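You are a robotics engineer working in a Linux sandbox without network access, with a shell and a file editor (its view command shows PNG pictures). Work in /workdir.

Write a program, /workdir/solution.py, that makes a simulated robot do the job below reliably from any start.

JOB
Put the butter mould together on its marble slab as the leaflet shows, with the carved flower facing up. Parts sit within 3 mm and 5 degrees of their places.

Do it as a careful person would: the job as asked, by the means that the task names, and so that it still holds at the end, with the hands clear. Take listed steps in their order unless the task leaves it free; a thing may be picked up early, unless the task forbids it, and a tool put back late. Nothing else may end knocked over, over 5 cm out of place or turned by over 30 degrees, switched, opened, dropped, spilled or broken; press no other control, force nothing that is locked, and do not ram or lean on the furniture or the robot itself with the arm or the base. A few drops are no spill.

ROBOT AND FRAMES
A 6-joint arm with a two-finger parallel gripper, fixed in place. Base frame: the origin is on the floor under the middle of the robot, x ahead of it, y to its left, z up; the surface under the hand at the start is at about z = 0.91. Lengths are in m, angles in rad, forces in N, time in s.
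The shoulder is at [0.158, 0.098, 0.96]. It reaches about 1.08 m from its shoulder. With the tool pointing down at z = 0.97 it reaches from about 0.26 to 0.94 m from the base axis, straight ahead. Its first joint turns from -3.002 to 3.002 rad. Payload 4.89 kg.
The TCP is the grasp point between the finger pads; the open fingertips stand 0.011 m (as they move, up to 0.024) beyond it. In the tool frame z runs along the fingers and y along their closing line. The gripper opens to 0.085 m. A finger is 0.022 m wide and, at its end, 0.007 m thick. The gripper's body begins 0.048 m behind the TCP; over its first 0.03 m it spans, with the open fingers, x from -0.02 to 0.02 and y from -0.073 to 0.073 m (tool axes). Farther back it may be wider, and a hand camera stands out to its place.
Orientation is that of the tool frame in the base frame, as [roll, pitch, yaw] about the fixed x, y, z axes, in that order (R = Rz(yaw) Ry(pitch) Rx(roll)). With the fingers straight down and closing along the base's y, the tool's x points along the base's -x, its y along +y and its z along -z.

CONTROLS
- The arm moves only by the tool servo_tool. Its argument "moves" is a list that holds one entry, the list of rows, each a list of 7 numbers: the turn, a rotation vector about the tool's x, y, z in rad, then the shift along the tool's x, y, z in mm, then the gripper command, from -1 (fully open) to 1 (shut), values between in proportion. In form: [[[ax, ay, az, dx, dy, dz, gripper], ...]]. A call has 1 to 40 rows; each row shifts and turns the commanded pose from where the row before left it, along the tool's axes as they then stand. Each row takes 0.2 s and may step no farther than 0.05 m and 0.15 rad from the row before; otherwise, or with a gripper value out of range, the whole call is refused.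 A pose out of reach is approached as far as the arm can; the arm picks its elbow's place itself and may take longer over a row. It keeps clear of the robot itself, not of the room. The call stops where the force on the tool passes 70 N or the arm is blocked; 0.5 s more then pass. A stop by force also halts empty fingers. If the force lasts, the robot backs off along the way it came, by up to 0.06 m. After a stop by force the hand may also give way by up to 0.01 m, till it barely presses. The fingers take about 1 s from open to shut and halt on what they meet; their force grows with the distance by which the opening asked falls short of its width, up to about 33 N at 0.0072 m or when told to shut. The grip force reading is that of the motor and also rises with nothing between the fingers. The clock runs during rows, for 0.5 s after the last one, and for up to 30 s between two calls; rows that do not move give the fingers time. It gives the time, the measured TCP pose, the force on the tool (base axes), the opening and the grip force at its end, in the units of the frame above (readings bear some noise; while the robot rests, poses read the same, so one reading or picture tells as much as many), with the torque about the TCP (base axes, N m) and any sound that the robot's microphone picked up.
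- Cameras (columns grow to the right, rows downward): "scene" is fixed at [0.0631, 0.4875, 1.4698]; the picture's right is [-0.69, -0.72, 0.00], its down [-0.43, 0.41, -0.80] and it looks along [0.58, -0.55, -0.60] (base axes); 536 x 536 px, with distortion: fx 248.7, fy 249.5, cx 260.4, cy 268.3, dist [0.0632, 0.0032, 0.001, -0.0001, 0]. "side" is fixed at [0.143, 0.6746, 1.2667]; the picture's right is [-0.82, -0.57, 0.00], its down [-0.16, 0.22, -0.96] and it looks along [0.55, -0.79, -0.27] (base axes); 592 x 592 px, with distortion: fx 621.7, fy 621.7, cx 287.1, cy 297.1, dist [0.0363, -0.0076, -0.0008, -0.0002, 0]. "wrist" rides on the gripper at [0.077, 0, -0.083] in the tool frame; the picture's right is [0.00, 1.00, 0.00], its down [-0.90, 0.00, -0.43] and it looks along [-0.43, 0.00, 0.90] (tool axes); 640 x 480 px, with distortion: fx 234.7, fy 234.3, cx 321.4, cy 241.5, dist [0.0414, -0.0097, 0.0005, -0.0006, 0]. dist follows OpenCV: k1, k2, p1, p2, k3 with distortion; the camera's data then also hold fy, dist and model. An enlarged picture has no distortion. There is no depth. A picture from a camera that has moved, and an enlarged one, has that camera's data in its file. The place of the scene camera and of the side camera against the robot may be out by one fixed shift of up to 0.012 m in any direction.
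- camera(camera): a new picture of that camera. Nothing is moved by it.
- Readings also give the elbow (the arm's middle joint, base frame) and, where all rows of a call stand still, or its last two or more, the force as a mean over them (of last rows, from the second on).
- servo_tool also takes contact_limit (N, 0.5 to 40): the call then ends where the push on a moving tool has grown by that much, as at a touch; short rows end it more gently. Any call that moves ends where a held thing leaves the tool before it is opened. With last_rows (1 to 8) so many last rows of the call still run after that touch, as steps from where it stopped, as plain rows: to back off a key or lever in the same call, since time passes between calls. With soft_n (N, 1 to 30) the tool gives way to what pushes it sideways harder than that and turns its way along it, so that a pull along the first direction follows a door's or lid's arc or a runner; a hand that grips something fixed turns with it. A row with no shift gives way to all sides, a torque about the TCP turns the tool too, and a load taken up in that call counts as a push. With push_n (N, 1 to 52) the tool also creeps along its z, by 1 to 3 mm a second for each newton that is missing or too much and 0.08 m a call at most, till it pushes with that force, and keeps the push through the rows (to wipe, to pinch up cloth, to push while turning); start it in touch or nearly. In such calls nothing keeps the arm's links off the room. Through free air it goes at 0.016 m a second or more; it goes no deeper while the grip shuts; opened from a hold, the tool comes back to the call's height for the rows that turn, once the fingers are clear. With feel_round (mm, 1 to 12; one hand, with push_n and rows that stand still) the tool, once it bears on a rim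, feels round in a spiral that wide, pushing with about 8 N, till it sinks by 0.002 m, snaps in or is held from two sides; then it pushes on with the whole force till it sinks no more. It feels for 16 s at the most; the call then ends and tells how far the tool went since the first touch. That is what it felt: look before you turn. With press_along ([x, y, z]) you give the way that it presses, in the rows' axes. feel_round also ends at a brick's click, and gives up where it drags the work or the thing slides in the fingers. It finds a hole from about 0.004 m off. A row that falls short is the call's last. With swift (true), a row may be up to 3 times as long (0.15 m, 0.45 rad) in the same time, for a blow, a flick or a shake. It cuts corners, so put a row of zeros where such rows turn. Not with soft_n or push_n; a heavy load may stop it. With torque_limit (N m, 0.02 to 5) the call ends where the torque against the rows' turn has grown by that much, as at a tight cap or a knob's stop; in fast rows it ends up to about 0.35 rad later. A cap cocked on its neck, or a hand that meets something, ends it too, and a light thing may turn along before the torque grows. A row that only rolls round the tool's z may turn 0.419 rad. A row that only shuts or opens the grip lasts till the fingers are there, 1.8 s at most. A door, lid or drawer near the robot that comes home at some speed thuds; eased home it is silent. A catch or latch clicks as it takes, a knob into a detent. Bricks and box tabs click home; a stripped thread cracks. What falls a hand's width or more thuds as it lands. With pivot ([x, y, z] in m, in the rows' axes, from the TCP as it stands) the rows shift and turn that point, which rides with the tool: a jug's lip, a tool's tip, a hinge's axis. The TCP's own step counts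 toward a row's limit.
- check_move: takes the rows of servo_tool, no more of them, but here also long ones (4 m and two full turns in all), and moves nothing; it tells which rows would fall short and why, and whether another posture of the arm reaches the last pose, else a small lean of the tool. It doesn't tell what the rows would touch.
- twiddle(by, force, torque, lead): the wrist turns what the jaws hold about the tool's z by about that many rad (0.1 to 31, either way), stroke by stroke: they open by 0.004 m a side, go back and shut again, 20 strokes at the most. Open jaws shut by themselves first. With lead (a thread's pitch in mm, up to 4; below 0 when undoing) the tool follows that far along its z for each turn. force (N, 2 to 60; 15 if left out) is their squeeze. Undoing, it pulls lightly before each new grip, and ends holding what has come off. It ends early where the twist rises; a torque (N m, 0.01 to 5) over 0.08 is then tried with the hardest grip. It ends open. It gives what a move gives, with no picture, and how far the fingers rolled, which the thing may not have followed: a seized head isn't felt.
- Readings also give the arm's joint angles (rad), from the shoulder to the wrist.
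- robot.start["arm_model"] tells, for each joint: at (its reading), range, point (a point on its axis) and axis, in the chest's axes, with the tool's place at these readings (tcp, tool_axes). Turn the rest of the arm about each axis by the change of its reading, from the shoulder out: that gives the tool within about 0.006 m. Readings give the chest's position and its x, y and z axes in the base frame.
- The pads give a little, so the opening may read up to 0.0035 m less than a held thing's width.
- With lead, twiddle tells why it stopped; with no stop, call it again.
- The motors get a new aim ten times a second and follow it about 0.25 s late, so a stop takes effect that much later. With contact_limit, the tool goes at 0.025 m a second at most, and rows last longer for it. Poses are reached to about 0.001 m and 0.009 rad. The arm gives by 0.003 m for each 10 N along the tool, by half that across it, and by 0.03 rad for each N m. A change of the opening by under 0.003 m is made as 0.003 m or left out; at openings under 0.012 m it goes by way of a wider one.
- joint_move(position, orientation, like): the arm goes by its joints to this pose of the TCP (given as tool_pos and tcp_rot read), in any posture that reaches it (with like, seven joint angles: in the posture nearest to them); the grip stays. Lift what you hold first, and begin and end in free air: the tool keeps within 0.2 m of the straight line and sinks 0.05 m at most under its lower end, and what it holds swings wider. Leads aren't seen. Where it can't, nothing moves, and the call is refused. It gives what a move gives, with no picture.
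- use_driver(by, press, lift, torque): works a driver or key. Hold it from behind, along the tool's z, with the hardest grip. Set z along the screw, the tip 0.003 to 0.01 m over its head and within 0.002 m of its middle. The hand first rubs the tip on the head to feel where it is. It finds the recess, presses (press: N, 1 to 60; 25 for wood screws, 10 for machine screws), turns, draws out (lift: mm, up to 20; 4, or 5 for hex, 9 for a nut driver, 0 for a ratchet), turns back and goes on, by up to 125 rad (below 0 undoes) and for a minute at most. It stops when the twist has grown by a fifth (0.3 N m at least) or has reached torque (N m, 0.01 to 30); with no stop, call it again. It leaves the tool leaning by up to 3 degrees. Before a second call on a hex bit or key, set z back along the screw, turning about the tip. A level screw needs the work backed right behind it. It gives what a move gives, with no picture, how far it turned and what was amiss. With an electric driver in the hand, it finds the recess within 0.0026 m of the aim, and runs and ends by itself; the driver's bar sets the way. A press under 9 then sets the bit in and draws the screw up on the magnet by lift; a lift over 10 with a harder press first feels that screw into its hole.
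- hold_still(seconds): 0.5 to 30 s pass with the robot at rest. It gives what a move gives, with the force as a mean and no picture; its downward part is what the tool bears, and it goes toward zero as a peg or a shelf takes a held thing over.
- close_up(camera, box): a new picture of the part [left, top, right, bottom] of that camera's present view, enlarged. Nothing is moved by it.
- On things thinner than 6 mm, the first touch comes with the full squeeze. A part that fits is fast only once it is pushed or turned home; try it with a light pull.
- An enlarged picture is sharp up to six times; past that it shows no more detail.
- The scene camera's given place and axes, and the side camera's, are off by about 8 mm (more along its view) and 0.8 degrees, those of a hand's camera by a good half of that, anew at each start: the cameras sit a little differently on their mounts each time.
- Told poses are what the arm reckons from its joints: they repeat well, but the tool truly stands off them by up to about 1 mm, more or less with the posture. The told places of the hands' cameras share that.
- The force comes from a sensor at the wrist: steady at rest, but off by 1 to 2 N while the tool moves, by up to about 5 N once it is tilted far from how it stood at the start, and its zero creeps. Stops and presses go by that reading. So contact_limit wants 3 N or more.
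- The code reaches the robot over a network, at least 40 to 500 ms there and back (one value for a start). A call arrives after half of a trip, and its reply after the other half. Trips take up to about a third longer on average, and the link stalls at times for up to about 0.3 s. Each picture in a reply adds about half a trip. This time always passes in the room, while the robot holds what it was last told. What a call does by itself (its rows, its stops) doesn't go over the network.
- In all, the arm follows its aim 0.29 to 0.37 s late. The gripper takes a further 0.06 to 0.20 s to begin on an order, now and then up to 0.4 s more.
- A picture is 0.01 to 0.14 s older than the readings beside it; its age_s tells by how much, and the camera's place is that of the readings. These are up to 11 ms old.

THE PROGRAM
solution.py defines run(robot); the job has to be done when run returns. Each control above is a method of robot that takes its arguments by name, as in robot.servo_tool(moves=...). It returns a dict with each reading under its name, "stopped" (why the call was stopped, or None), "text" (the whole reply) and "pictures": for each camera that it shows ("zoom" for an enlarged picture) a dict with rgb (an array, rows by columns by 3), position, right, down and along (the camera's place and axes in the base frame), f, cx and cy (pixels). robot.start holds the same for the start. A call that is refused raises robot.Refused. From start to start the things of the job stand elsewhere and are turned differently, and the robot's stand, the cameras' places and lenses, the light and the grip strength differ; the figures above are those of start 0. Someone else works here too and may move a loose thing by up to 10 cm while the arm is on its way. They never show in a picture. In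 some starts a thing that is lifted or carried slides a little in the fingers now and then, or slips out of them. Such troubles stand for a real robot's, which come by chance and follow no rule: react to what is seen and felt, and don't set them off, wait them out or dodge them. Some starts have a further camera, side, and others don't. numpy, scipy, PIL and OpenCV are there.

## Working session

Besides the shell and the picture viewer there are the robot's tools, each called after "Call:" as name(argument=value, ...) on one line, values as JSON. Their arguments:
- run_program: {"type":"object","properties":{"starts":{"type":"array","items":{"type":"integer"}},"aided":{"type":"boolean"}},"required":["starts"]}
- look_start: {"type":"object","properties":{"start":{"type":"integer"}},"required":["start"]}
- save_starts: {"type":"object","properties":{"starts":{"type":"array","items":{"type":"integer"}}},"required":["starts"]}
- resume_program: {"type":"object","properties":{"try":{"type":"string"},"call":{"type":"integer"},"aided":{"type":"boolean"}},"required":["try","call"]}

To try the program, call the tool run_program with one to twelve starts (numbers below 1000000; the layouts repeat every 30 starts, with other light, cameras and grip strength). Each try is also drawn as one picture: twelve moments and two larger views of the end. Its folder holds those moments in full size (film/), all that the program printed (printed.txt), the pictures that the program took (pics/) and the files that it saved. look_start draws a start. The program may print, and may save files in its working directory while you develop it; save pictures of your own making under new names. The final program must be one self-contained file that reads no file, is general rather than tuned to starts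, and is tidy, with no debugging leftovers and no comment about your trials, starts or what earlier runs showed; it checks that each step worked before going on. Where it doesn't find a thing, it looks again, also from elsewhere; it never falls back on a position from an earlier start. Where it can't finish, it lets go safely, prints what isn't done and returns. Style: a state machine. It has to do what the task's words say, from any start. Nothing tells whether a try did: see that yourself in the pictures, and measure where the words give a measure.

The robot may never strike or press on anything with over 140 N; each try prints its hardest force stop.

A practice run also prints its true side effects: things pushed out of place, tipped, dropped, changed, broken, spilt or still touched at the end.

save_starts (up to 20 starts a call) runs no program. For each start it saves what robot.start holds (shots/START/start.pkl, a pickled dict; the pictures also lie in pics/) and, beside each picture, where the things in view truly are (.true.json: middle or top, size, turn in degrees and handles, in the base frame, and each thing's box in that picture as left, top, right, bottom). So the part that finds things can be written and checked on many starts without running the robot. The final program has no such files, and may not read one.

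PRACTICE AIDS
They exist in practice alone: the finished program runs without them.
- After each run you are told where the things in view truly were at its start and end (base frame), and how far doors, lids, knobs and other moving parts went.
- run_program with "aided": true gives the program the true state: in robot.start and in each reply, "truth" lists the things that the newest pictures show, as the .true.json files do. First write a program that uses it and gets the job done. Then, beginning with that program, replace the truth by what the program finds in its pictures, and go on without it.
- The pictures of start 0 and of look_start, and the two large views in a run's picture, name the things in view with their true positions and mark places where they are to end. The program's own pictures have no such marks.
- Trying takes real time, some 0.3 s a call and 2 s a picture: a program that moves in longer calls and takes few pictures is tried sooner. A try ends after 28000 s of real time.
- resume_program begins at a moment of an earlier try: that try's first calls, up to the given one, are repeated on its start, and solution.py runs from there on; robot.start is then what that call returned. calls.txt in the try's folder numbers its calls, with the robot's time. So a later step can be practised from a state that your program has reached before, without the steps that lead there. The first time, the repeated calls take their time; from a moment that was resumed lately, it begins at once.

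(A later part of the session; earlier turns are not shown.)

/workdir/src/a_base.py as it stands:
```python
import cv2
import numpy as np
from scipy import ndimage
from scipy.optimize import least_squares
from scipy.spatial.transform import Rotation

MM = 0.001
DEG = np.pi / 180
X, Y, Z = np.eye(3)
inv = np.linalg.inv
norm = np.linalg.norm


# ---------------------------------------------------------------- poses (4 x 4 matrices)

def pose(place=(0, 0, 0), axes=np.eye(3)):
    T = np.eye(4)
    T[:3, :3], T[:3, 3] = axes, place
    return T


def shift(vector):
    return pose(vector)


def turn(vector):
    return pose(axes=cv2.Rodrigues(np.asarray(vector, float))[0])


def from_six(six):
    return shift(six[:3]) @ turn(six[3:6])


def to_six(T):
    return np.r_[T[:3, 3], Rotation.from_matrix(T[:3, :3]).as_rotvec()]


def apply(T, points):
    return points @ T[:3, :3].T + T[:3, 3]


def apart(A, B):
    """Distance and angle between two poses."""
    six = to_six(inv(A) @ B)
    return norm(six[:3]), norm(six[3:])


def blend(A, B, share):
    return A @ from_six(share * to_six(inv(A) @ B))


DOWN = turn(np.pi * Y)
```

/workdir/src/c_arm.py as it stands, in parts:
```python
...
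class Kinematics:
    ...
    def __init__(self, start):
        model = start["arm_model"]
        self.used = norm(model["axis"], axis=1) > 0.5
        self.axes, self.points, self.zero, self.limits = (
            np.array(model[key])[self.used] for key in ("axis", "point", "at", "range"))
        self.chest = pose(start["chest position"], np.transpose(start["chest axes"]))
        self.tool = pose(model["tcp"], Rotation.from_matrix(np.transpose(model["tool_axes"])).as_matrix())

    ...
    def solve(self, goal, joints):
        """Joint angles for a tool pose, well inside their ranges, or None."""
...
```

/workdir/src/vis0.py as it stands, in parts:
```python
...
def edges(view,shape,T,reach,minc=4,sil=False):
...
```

View /workdir/v/a.png

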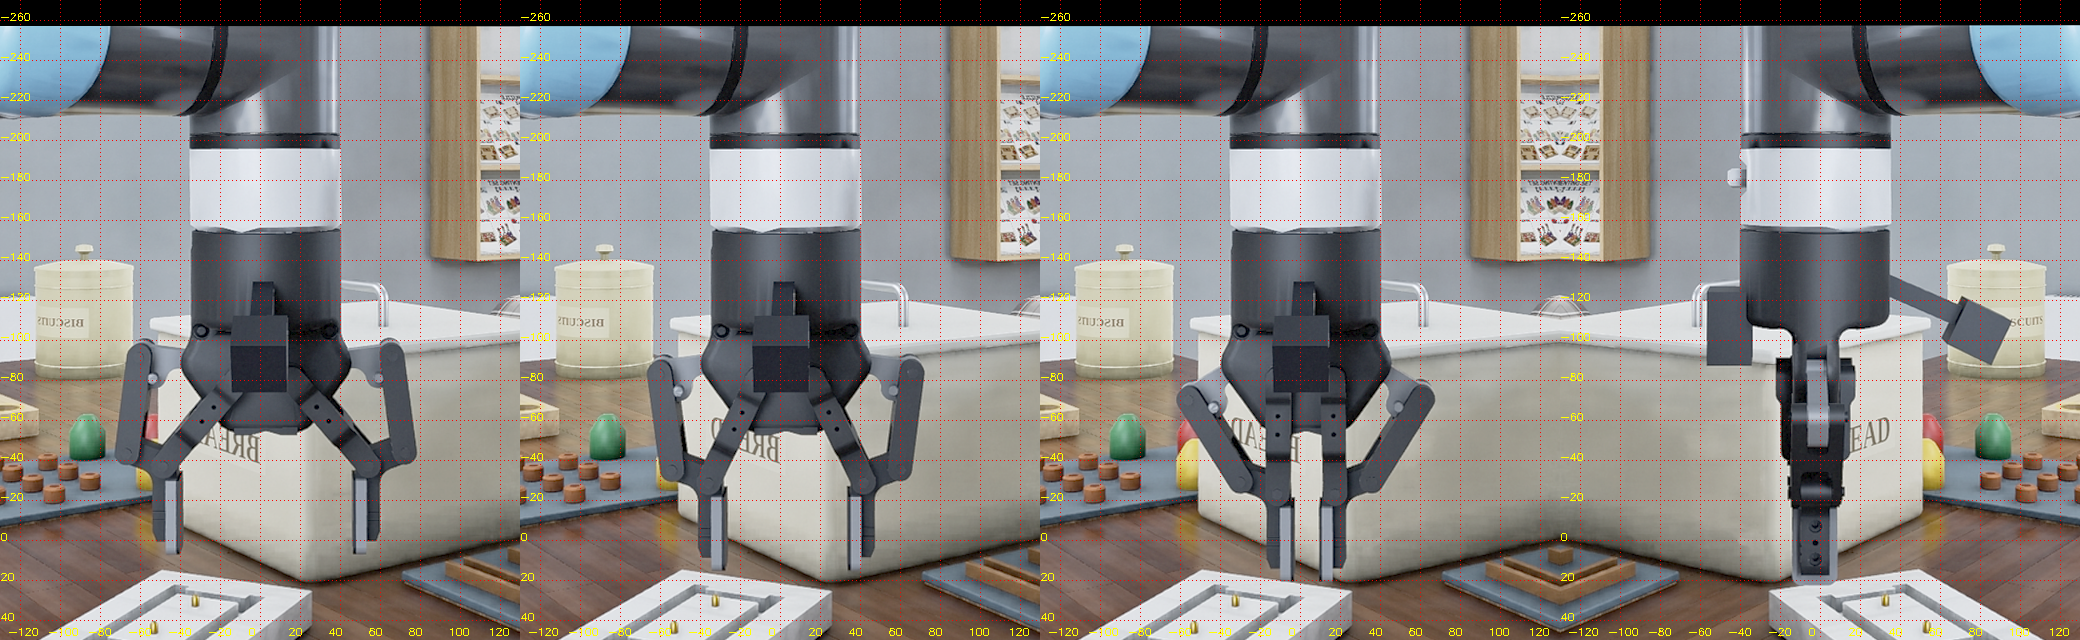

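```bash
cd /workdir; cat > src/b_shapes.py <<'E'


# ---------------------------------------------------------------- shapes

def mirrored(box, *axes):
    """A box (x from, x to, y from, y to, z from, z to, in mm) and its mirror images."""
    boxes = [np.array(box, float).reshape(3, 2)]
    for axis in axes:
        boxes += [b * (1 - 2 * np.eye(3)[axis])[:, None] for b in boxes]
    return [b.ravel() for b in boxes]


class Shape:
    """A union of boxes, with points along its outer edges. Round bits get boxes, but no sharp edges."""

    def __init__(self, boxes, round_bits=(), spacing=2):
        corners = np.array([*boxes, *round_bits], float).reshape(-1, 3, 2) * MM
        self.low, self.high = corners.min(2), corners.max(2)
        self.size = self.high.max(0) - self.low.min(0)
        self.middle = (self.high.max(0) + self.low.min(0)) / 2
        rows = []
        for index, (low, high) in enumerate(zip(self.low, self.high)):
            for along, a, b in ((X, Y, Z), (Y, Z, X), (Z, X, Y)):
                count = max(2, round((high - low) @ along / (spacing * MM)))
                shares = (np.arange(count)[:, None] + 0.5) / count - 0.5
                for u, v in ((a, b), (a, -b), (-a, b), (-a, -b)):
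                    points = (low + high) / 2 + (high - low) * (shares * along + (u + v) / 2)
                    outer = np.all([self.distance(points + 1e-5 * d) > 0 for d in (u - v, v - u, u + v)], 0)
                    rows += [np.r_[p, along, u, v, index < len(boxes)] for p in points[outer]]
        rows = np.array(rows)
        self.skin = rows[:, :3]
        self.points, self.tangents, self.faces_a, self.faces_b = np.split(rows[rows[:, 12] > 0, :12], 4, 1)

    def distance(self, points):
        """Signed distance from the shape."""
        gap = np.maximum(self.low - points[:, None], points[:, None] - self.high)
        return (norm(np.maximum(gap, 0), axis=2) + np.minimum(gap.max(2), 0)).min(1)

    def hides(self, points, eye):
        ray = (eye - points + 1e-12)[:, None]
        a, b = (self.low - points[:, None]) / ray, (self.high - points[:, None]) / ray
        enter, leave = np.minimum(a, b).max(2), np.maximum(a, b).min(2)
        return ((enter < leave) & (leave > 0) & (enter < 1)).any(1)


def fingertip(opening):
    """How far the fingertips stand beyond the TCP."""
    return np.sqrt(0.0575 ** 2 - (opening / 2 - 0.0057) ** 2) - 0.033


@functools.lru_cache(None)
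def gripper(opening_mm):
    """The hand in the tool frame."""
    half, tip = opening_mm / 2, fingertip(opening_mm * MM) / MM
    boxes = [(-19.5, 19.5, -22, 22, -62, -48), (-19.5, 19.5, -43, 43, -100, -62), (-38, 38, -38, 38, -290, -100),
             (-55, -30, -16, 16, -122, -82), (38, 98, -15, 15, -128, -83)]
    boxes += mirrored((-11, 11, half, half + 7, tip - 6, tip), 1)
    boxes += mirrored((-11, 11, half, half + 13.5, tip - 37, tip - 6), 1)
    boxes += mirrored((-14, 14, half + 1, half + 31, tip - 55, tip - 37), 1)
    links = (((half + 8, tip - 52), (13, -70)), ((half + 26, tip - 55), (58 + half / 10, -64 - half / 2)))
    for start, end in links:
        for y, z in np.linspace(start, end, 4):
            boxes += mirrored((-19.5, 19.5, y - 7, y + 7, z - 7, z + 7), 1)
    return Shape(boxes, spacing=7)


GROOVE = 8
SLAB = Shape([(-95, 95, -65, 65, -28, -GROOVE), (-49.5, 49.5, -25.5, 25.5, -GROOVE, 0),
              *mirrored((-95, 95, 38.5, 65, -GROOVE, 0), 1), *mirrored((68.5, 95, -38.5, 38.5, -GROOVE, 0), 0),
              *mirrored((60.5, 68.5, -25.5, 25.5, -GROOVE, 0), 0)], mirrored((27, 33, -3, 3, 0, 8), 0))
BLOCK = Shape([(-49, 49, -25, 25, 0, 18)])
LONG_WALL = Shape([(-68, 68, -1, 6, 0, 66), (-49.5, 49.5, -6, -1, 0, 66), *mirrored((60.5, 68, -6, -1, 0, 66), 0),
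                   (-45, 45, 6, 11, 46, 50)])
SHORT_WALL = Shape([(-30.5, 30.5, -5, 5, 0, 66)])
COLLAR = Shape([*mirrored((-81, 81, 39, 51, 0, 16), 1), *mirrored((69, 81, -39, 39, 0, 16), 0)])
PRESSER = Shape([(-48.5, 48.5, -24.5, 24.5, 0, 12)], [(-9, 9, -9, 9, 12, 60), (-17, 17, -17, 17, 60, 84)])
E
cat > src/d_vision.py <<'E'


# ---------------------------------------------------------------- pictures and pose fitting

def camera_pose(picture):
    axes = np.transpose([picture["right"], picture["down"], picture["along"]])
    return pose(picture["position"], Rotation.from_matrix(axes).as_matrix())


class Mount:
    """Where the hand camera sits on the tool: as told, and how far it truly is off that."""

    def __init__(self, told):
        self.told, self.error = told, np.eye(4)


class View:
    """A picture of the hand camera without distortion, with a mask of what the hand leaves free."""

    def __init__(self, picture, mount, width):
        self.mount, self.told = mount, camera_pose(picture)
        self.focal = np.array([picture["f"], picture.get("fy", picture["f"])])
        self.centre = np.array([picture["cx"], picture["cy"]])
        rgb = np.asarray(picture["rgb"], np.float32)
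        valid = np.ones(rgb.shape[:2], np.float32)
        if "dist" in picture:
            K = np.vstack([np.c_[np.diag(self.focal), self.centre], Z])
            rgb, valid = (cv2.undistort(image, K, np.array(picture["dist"], float)) for image in (rgb, valid))
        self.rgb = cv2.GaussianBlur(rgb, (0, 0), 0.7)
        self.free = cv2.erode(((valid > 0.99) & ~self.hand_mask(width)).astype(np.uint8), np.ones((5, 5), np.uint8))

    @property
    def pose(self):
        return self.told @ self.mount.error

    @property
    def tool(self):
        return self.told @ inv(self.mount.told)

    def hand_mask(self, width):
        hand, to_camera = gripper(round(width / MM)), inv(self.mount.told @ self.mount.error)
        mask = np.zeros(self.rgb.shape[:2], np.uint8)
        for low, high in zip(hand.low, hand.high):
            if high[2] > -0.08:
                corners = np.array(list(itertools.product(*zip(low, high))))
                cv2.fillConvexPoly(mask, cv2.convexHull(self.pixels(apply(to_camera, corners)).astype(np.int32)), 1)
        return mask > 0

    def pixels(self, points):
        """Pixels of points in the camera's frame."""
        return points[..., :2] / np.maximum(points[..., 2:], 0.005) * self.focal + self.centre

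    def project(self, points):
        return self.pixels(apply(inv(self.pose), points))

    @staticmethod
    def sample(image, pixels):
        pixels = np.atleast_3d(pixels).astype(np.float32) if pixels.ndim == 3 else pixels[None].astype(np.float32)
        return cv2.remap(image, pixels[..., 0], pixels[..., 1], cv2.INTER_LINEAR)


def woodiness(rgb):
    return rgb[..., 0] + 0.3 * rgb[..., 1] - 1.3 * rgb[..., 2]


def whiteness(rgb):
    return rgb.min(-1)


class Edges:
    """Where a shape's edges show in a picture, looked for near where a pose puts them."""

    def __init__(self, view, shape, T, reach, others=(), rough=False):
        self.view, self.count = view, 0
        to_camera, eye = inv(view.pose) @ T, apply(inv(T), view.pose[:3, 3])
        outward = shape.faces_a + shape.faces_b
        rays = eye - shape.points
        outline = (rays * shape.faces_a).sum(1) * (rays * shape.faces_b).sum(1) < 0
        if shape is SLAB:
            outline |= shape.points[:, 2] > -1e-6
        seen = ~shape.hides(shape.points + 1e-4 * outward, eye) & (outline | (not rough))
        for other, place in others:
            between = inv(place) @ T
            seen[seen] = ~other.hides(apply(between, (shape.points + 3e-4 * outward)[seen]), apply(between, eye))
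        pixels = view.pixels(apply(to_camera, shape.points))
        along = view.pixels(apply(to_camera, shape.points + 1e-4 * shape.tangents)) - pixels
        length = norm(along, axis=1) + 1e-12
        along /= length[:, None]
        normals = np.c_[-along[:, 1], along[:, 0]]
        out = view.pixels(apply(to_camera, shape.points + 1e-4 * outward)) - pixels
        normals *= np.where((out * normals).sum(1) < 0, -1, 1)[:, None]
        self.scale = view.focal[0] / norm(eye - shape.middle)
        reach = max(2.0, reach * self.scale)
        for side in (-2, 2):
            seen &= view.sample(view.free, pixels + side * normals)[0] > 0
        self.points, self.outline = shape.points[seen], outline[seen]
        self.normals, pixels, along = normals[seen], pixels[seen], along[seen]
        self.dense = np.minimum(length[seen] * 2 * MM / 1e-4 / 3, 1)
        self.count = len(self.points)
        if not self.count:
            return
        steps = np.arange(-np.ceil(reach) - 1, np.ceil(reach) + 1.1, 0.5)
        across = pixels[:, None] + self.normals[:, None] * steps[None, :, None]
        colours = np.mean([view.sample(view.rgb, across + k * along[:, None]) for k in (-1.5, 0, 1.5)], 0)
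        tone = whiteness(colours) if shape is SLAB else woodiness(colours)
        falling = tone[:, :-2] - tone[:, 2:]
        slope = falling if rough else norm(colours[:, 2:] - colours[:, :-2], axis=2)
        slope = slope * (view.sample(view.free, across)[:, 1:-1] > 0)
        steps, rows = steps[2:-2], np.arange(self.count)
        peaks = np.where((slope[:, 1:-1] >= slope[:, :-2]) & (slope[:, 1:-1] >= slope[:, 2:]), slope[:, 1:-1], 0)
        best = np.argmax(peaks * np.exp(-0.5 * (steps / reach) ** 2), 1)
        before, at, after = (slope[rows, best + k] for k in range(3))
        self.offsets = steps[best] + 0.25 * (before - after) / np.minimum(before - 2 * at + after, -1e-6)
        self.strength = peaks[rows, best]
        self.offsets[self.strength <= 0] = 0
        self.falling = falling[rows, best + 1]
        self.found = pixels + self.normals * self.offsets[:, None]
        self.weights = self.dense * np.clip((self.strength - 3) / 15, 0, 1) * np.where(self.outline, 1, 0.3)

    def misses(self, T):
        """Pixel distances between the edges found and those of a pose."""
        return ((self.view.project(apply(T, self.points)) - self.found) * self.normals).sum(1)


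def descend(groups, misses, size, spread, softness):
    """Robust least squares for a few numbers with a normal prior around zero."""
    weights = np.concatenate([g.weights for g in groups])
    x = np.zeros(size)
    for _ in range(6):
        r = misses(x)
        J = np.transpose([(misses(x + 1e-6 * e) - r) / 1e-6 for e in np.eye(size)])
        w = weights / (1 + (r / softness) ** 2) / (4 * softness) ** 2
        x -= np.linalg.solve(J.T @ (J * w[:, None]) + np.diag(spread[0] ** -2.0),
                             J.T @ (w * r) + (x + spread[1]) / spread[0] ** 2)
    return x


def fit(shape, guess, views, spread, reach=6 * MM, others=(), frame=None):
    """The pose near a guess that best explains the pictures, and the share of its outline that shows there.

    spread: how far the guess may be off, as shift and turn in a frame (by default the base's axes).
    """
    frame = shift(apply(guess, shape.middle)) if frame is None else frame
    six = np.zeros(6)

    def moved(x):
        return frame @ from_six(x) @ inv(frame) @ guess

    reaches = [reach]
    while reaches[-1] > 1.5 * MM:
        reaches.append(0.6 * reaches[-1])
    for reach in reaches + [1 * MM]:
        groups = [Edges(view, shape, moved(six), reach, others, rough=reach > 1.5 * MM) for view in views]
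        groups = [g for g in groups if g.count]
        if not groups:
            return guess, 0.0
        softness = np.concatenate([np.full(g.count, max(0.5, reach * g.scale / 4)) for g in groups])
        six += descend(groups, lambda x: np.concatenate([g.misses(moved(six + x)) for g in groups]), 6,
                       (np.array(spread), six), softness)
    T = moved(six)
    hits = [g.dense * g.outline * (g.falling > 3) * (np.abs(g.misses(T)) < max(1.2, 0.7 * MM * g.scale))
            for g in groups]
    return T, sum(map(np.sum, hits)) / (sum((g.dense * g.outline).sum() for g in groups) + 10)


def calibrate(mount, slab, views):
    """Finds the camera's error and the slab's pose from pictures of the slab from several sides."""
    loose = [0.02] * 3 + [0.05] * 3
    seen = [inv(view.pose) @ fit(SLAB, slab, [view], loose, 14 * MM)[0] for view in views]
    lever = np.repeat([1, 0.1], 3) / MM

    def misfit(x):
        return np.concatenate([lever * to_six(inv(slab @ from_six(x[6:])) @ view.told @ from_six(x[:6]) @ T)
                               for view, T in zip(views, seen)] + [x[:6] * np.repeat([20, 10], 3)])

    result = least_squares(misfit, np.r_[to_six(mount.error), np.zeros(6)], loss="soft_l1", f_scale=0.3, x_scale=MM)
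    mount.error = from_six(result.x[:6])
    return slab @ from_six(result.x[6:]), np.abs(result.fun).max() * MM
E
sed -i '1i import functools\nimport itertools\n' src/a_base.py
cat > dev.py <<'E'
import pickle,glob,time,sys
for _f in('a_base','b_shapes','c_arm','d_vision','e_find'):
    try: _src=open(f'/workdir/src/{_f}.py').read()
    except FileNotFoundError: continue
    exec(compile(_src,_f,'exec'))
np.set_printoptions(precision=2,suppress=True,linewidth=200)
def draw(view,items,scale=1):
    img=cv2.resize(np.clip(view.rgb,0,255).astype(np.uint8),None,fx=scale,fy=scale,interpolation=cv2.INTER_CUBIC)
    for shape,T in items:
        ok=~shape.hides(shape.points+1e-4*(shape.faces_a+shape.faces_b),apply(inv(T),view.pose[:3,3]))
        for u in view.project(apply(T,shape.points[ok])):
            if np.abs(u).max()<5000: cv2.circle(img,tuple(np.round(((u+.5)*scale-.5)*16).astype(int)),8,(0,255,0),-1,cv2.LINE_AA,4)
    cs,_=cv2.findContours(cv2.resize(view.free,None,fx=scale,fy=scale),cv2.RETR_LIST,cv2.CHAIN_APPROX_NONE);cv2.drawContours(img,cs,-1,(255,0,255),1)
    return img
def save(name,ims,cols=3):
    ims=list(ims)
    while len(ims)%cols: ims.append(ims[0]*0)
    cv2.imwrite(f'/workdir/v/{name}.png',np.vstack([np.hstack(ims[k:k+cols]) for k in range(0,len(ims),cols)])[...,::-1])
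def load(d):
    sh=pickle.load(open(d+'/shots.pkl','rb'))
    M=from_six(np.mean([to_six(inv(s['tool'])@camera_pose(s['pic'])) for s in sh],0))
    m=Mount(M);truth={}
    for s in sh:
        for t in s['truth']: truth[(t['name'],tuple(t['centre']))]=t
    return m,sh,list(truth.values())
SETS=sorted(glob.glob('/workdir/runs/00[78]_start*'))
E
cat > t4.py <<'E'
from dev import *
for d in SETS:
    m,sh,truth=load(d)
    t=[t for t in truth if t['name']=='marble slab'][0]
    W=shift(t['centre'][:2]+[0.938])@turn(t['yaw']*DEG*Z)
    vs=[View(s['pic'],m,s['width']) for s in sh if s['name']=='slab']
    t0=time.time()
    W2,res=calibrate(m,W,vs);e1=to_six(m.error)
    W2,res=calibrate(m,W2,vs)
    print(d[-9:],to_six(m.error)*1000,'slab',to_six(inv(W)@W2)*1000,'res %.2f'%(res*1000),'%.2f'%fit(SLAB,W2,vs,[.001]*6,2*MM)[1],'%.1fs'%(time.time()-t0),np.abs(e1-to_six(m.error)).max().round(4))
    pickle.dump(m.error,open(d+'/X.pkl','wb'))
print(to_six(m.told)*1000)
save('a',[draw(View(s['pic'],m,s['width']),[(SLAB,W2)]) for s in sh[::2]+sh[-1:]])
E
python3 t4.py
```

```text
07_start2 [-0.16  1.51  4.61  9.88 -6.12  5.53] slab [ 0.02 -0.63  1.16  1.81  1.21 -5.15] res 0.26 0.99 0.6s 0.0001
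07_start3 [  4.38   0.46  -3.21  -1.84   5.44 -13.98] slab [-1.28  1.11 -0.7   1.9  -0.58  1.94] res 0.30 0.99 0.7s 0.0002
08_start0 [ -3.93   3.71   1.72 -10.11   1.77   4.41] slab [-1.13 -1.1   0.01 -2.14 -0.19 -1.22] res 0.44 0.98 0.6s 0.0003
8_start11 [  0.91  -4.53   0.68 -16.94   0.65   2.63] slab [ 0.53 -0.75  0.86 -1.92  1.91 -6.02] res 0.33 0.99 0.6s 0.0002
8_start12 [-1.22  0.92  5.74  2.74 12.74 -5.7 ] slab [ 1.74  0.8  -0.84 -4.63 -3.31  6.63] res 0.35 1.00 0.6s 0.0003
8_start14 [-0.82  3.77 -9.47 -1.81 -2.02 -2.92] slab [ 0.07  0.53  0.25  2.98 -0.36  3.31] res 0.23 0.99 0.6s 0.0
8_start15 [ 2.24 -0.97  2.33 13.62 -1.2   3.05] slab [-0.57  1.3   0.13  1.71  0.83 -3.65] res 0.21 0.99 0.6s 0.0001
8_start20 [0.6  1.86 4.83 5.41 2.31 4.43] slab [  1.03   0.03   0.33  -0.41   0.17 -12.2 ] res 0.24 0.99 0.6s 0.0001
8_start22 [-1.21 -0.05 -3.4   4.31 -3.57 -0.67] slab [ 0.48 -0.37  0.08  0.76 -0.96 -4.96] res 0.25 0.99 0.6s 0.0001
8_start24 [ 3.9   0.43  8.67 -8.95 -1.81  8.61] slab [ 0.15 -0.62 -0.54  2.86  1.34 -3.18] res 0.19 0.99 0.6s 0.0001
8_start25 [ 0.29  4.66  1.85  2.24  0.94 -0.75] slab [ 0.79 -0.38  0.15  3.65 -0.36  6.45] res 0.49 0.99 0.6s 0.0001
8_start31 [ 0.84 -0.93  6.99  1.2  -2.29 -8.8 ] slab [-0.95  0.19  0.34  1.11  0.27  8.76] res 0.23 0.99 0.6s 0.0001
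08_start4 [ 4.31  2.12  3.36 -3.32  6.66 -4.28] slab [-1.43  1.68  0.3   0.91  2.15 -1.05] res 0.35 0.97 0.6s 0.0003
08_start8 [ 5.99 -0.07 -4.62  1.94 -5.98 12.89] slab [-0.38 -0.52 -1.06  0.05  1.   -2.74] res 0.25 0.99 0.6s 0.0001
[  76.69    0.25  -83.14 -348.45 -348.71 1543.05]
```

View /workdir/v/a.png

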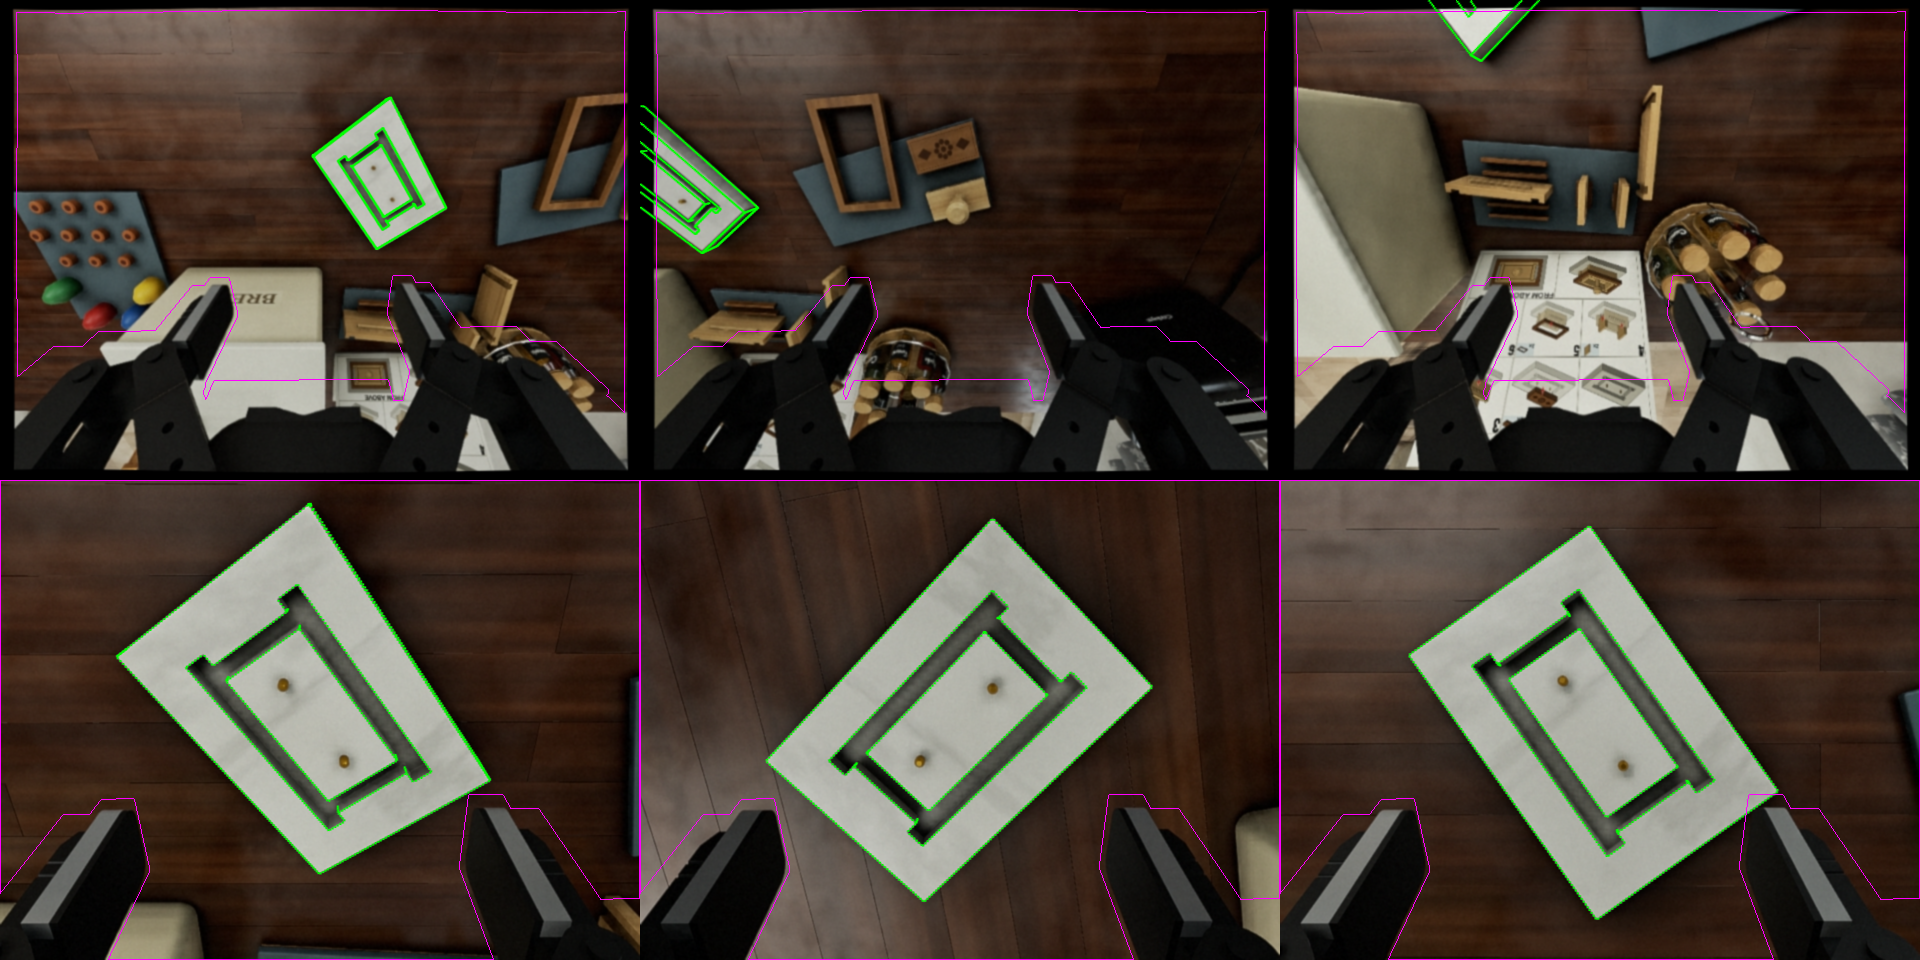

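```bash
cd /workdir && ls && wc -l src/*.py && cat src/a_base.py src/b_shapes.py
```

```text
dev.py
mont.py
pics
runs
shots
solution.py
src
start0
t1.py
t2.py
t3.py
t4.py
tools_list.py
v
   55 src/a_base.py
   76 src/b_shapes.py
  111 src/c_arm.py
  178 src/d_vision.py
   98 src/vis0.py
   27 src/x_survey.py
   38 src/xlib.py
  583 total
import functools
import itertools

import cv2
import numpy as np
from scipy import ndimage
from scipy.optimize import least_squares
from scipy.spatial.transform import Rotation

MM = 0.001
DEG = np.pi / 180
X, Y, Z = np.eye(3)
inv = np.linalg.inv
norm = np.linalg.norm


# ---------------------------------------------------------------- poses (4 x 4 matrices)

def pose(place=(0, 0, 0), axes=np.eye(3)):
    T = np.eye(4)
    T[:3, :3], T[:3, 3] = axes, place
    return T


def shift(vector):
    return pose(vector)


def turn(vector):
    return pose(axes=cv2.Rodrigues(np.asarray(vector, float))[0])


def from_six(six):
    return shift(six[:3]) @ turn(six[3:6])


def to_six(T):
    return np.r_[T[:3, 3], Rotation.from_matrix(T[:3, :3]).as_rotvec()]


def apply(T, points):
    return points @ T[:3, :3].T + T[:3, 3]


def apart(A, B):
    """Distance and angle between two poses."""
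    six = to_six(inv(A) @ B)
    return norm(six[:3]), norm(six[3:])


def blend(A, B, share):
    return A @ from_six(share * to_six(inv(A) @ B))


DOWN = turn(np.pi * Y)


# ---------------------------------------------------------------- shapes

def mirrored(box, *axes):
    """A box (x from, x to, y from, y to, z from, z to, in mm) and its mirror images."""
    boxes = [np.array(box, float).reshape(3, 2)]
    for axis in axes:
        boxes += [b * (1 - 2 * np.eye(3)[axis])[:, None] for b in boxes]
    return [b.ravel() for b in boxes]


class Shape:
    """A union of boxes, with points along its outer edges. Round bits get boxes, but no sharp edges."""

    def __init__(self, boxes, round_bits=(), spacing=2):
        corners = np.array([*boxes, *round_bits], float).reshape(-1, 3, 2) * MM
        self.low, self.high = corners.min(2), corners.max(2)
        self.size = self.high.max(0) - self.low.min(0)
        self.middle = (self.high.max(0) + self.low.min(0)) / 2
        rows = []
        for index, (low, high) in enumerate(zip(self.low, self.high)):
            for along, a, b in ((X, Y, Z), (Y, Z, X), (Z, X, Y)):
                count = max(2, round((high - low) @ along / (spacing * MM)))
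                shares = (np.arange(count)[:, None] + 0.5) / count - 0.5
                for u, v in ((a, b), (a, -b), (-a, b), (-a, -b)):
                    points = (low + high) / 2 + (high - low) * (shares * along + (u + v) / 2)
                    outer = np.all([self.distance(points + 1e-5 * d) > 0 for d in (u - v, v - u, u + v)], 0)
                    rows += [np.r_[p, along, u, v, index < len(boxes)] for p in points[outer]]
        rows = np.array(rows)
        self.skin = rows[:, :3]
        self.points, self.tangents, self.faces_a, self.faces_b = np.split(rows[rows[:, 12] > 0, :12], 4, 1)

    def distance(self, points):
        """Signed distance from the shape."""
        gap = np.maximum(self.low - points[:, None], points[:, None] - self.high)
        return (norm(np.maximum(gap, 0), axis=2) + np.minimum(gap.max(2), 0)).min(1)

    def hides(self, points, eye):
        ray = (eye - points + 1e-12)[:, None]
        a, b = (self.low - points[:, None]) / ray, (self.high - points[:, None]) / ray
        enter, leave = np.minimum(a, b).max(2), np.maximum(a, b).min(2)
        return ((enter < leave) & (leave > 0) & (enter < 1)).any(1)


def fingertip(opening):
    """How far the fingertips stand beyond the TCP."""
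    return np.sqrt(0.0575 ** 2 - (opening / 2 - 0.0057) ** 2) - 0.033


@functools.lru_cache(None)
def gripper(opening_mm):
    """The hand in the tool frame."""
    half, tip = opening_mm / 2, fingertip(opening_mm * MM) / MM
    boxes = [(-19.5, 19.5, -22, 22, -62, -48), (-19.5, 19.5, -43, 43, -100, -62), (-38, 38, -38, 38, -290, -100),
             (-55, -30, -16, 16, -122, -82), (38, 98, -15, 15, -128, -83)]
    boxes += mirrored((-11, 11, half, half + 7, tip - 6, tip), 1)
    boxes += mirrored((-11, 11, half, half + 13.5, tip - 37, tip - 6), 1)
    boxes += mirrored((-14, 14, half + 1, half + 31, tip - 55, tip - 37), 1)
    links = (((half + 8, tip - 52), (13, -70)), ((half + 26, tip - 55), (58 + half / 10, -64 - half / 2)))
    for start, end in links:
        for y, z in np.linspace(start, end, 4):
            boxes += mirrored((-19.5, 19.5, y - 7, y + 7, z - 7, z + 7), 1)
    return Shape(boxes, spacing=7)


GROOVE = 8
SLAB = Shape([(-95, 95, -65, 65, -28, -GROOVE), (-49.5, 49.5, -25.5, 25.5, -GROOVE, 0),
              *mirrored((-95, 95, 38.5, 65, -GROOVE, 0), 1), *mirrored((68.5, 95, -38.5, 38.5, -GROOVE, 0), 0),
              *mirrored((60.5, 68.5, -25.5, 25.5, -GROOVE, 0), 0)], mirrored((27, 33, -3, 3, 0, 8), 0))
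BLOCK = Shape([(-49, 49, -25, 25, 0, 18)])
LONG_WALL = Shape([(-68, 68, -1, 6, 0, 66), (-49.5, 49.5, -6, -1, 0, 66), *mirrored((60.5, 68, -6, -1, 0, 66), 0),
                   (-45, 45, 6, 11, 46, 50)])
SHORT_WALL = Shape([(-30.5, 30.5, -5, 5, 0, 66)])
COLLAR = Shape([*mirrored((-81, 81, 39, 51, 0, 16), 1), *mirrored((69, 81, -39, 39, 0, 16), 0)])
PRESSER = Shape([(-48.5, 48.5, -24.5, 24.5, 0, 12)], [(-9, 9, -9, 9, 12, 60), (-17, 17, -17, 17, 60, 84)])
```

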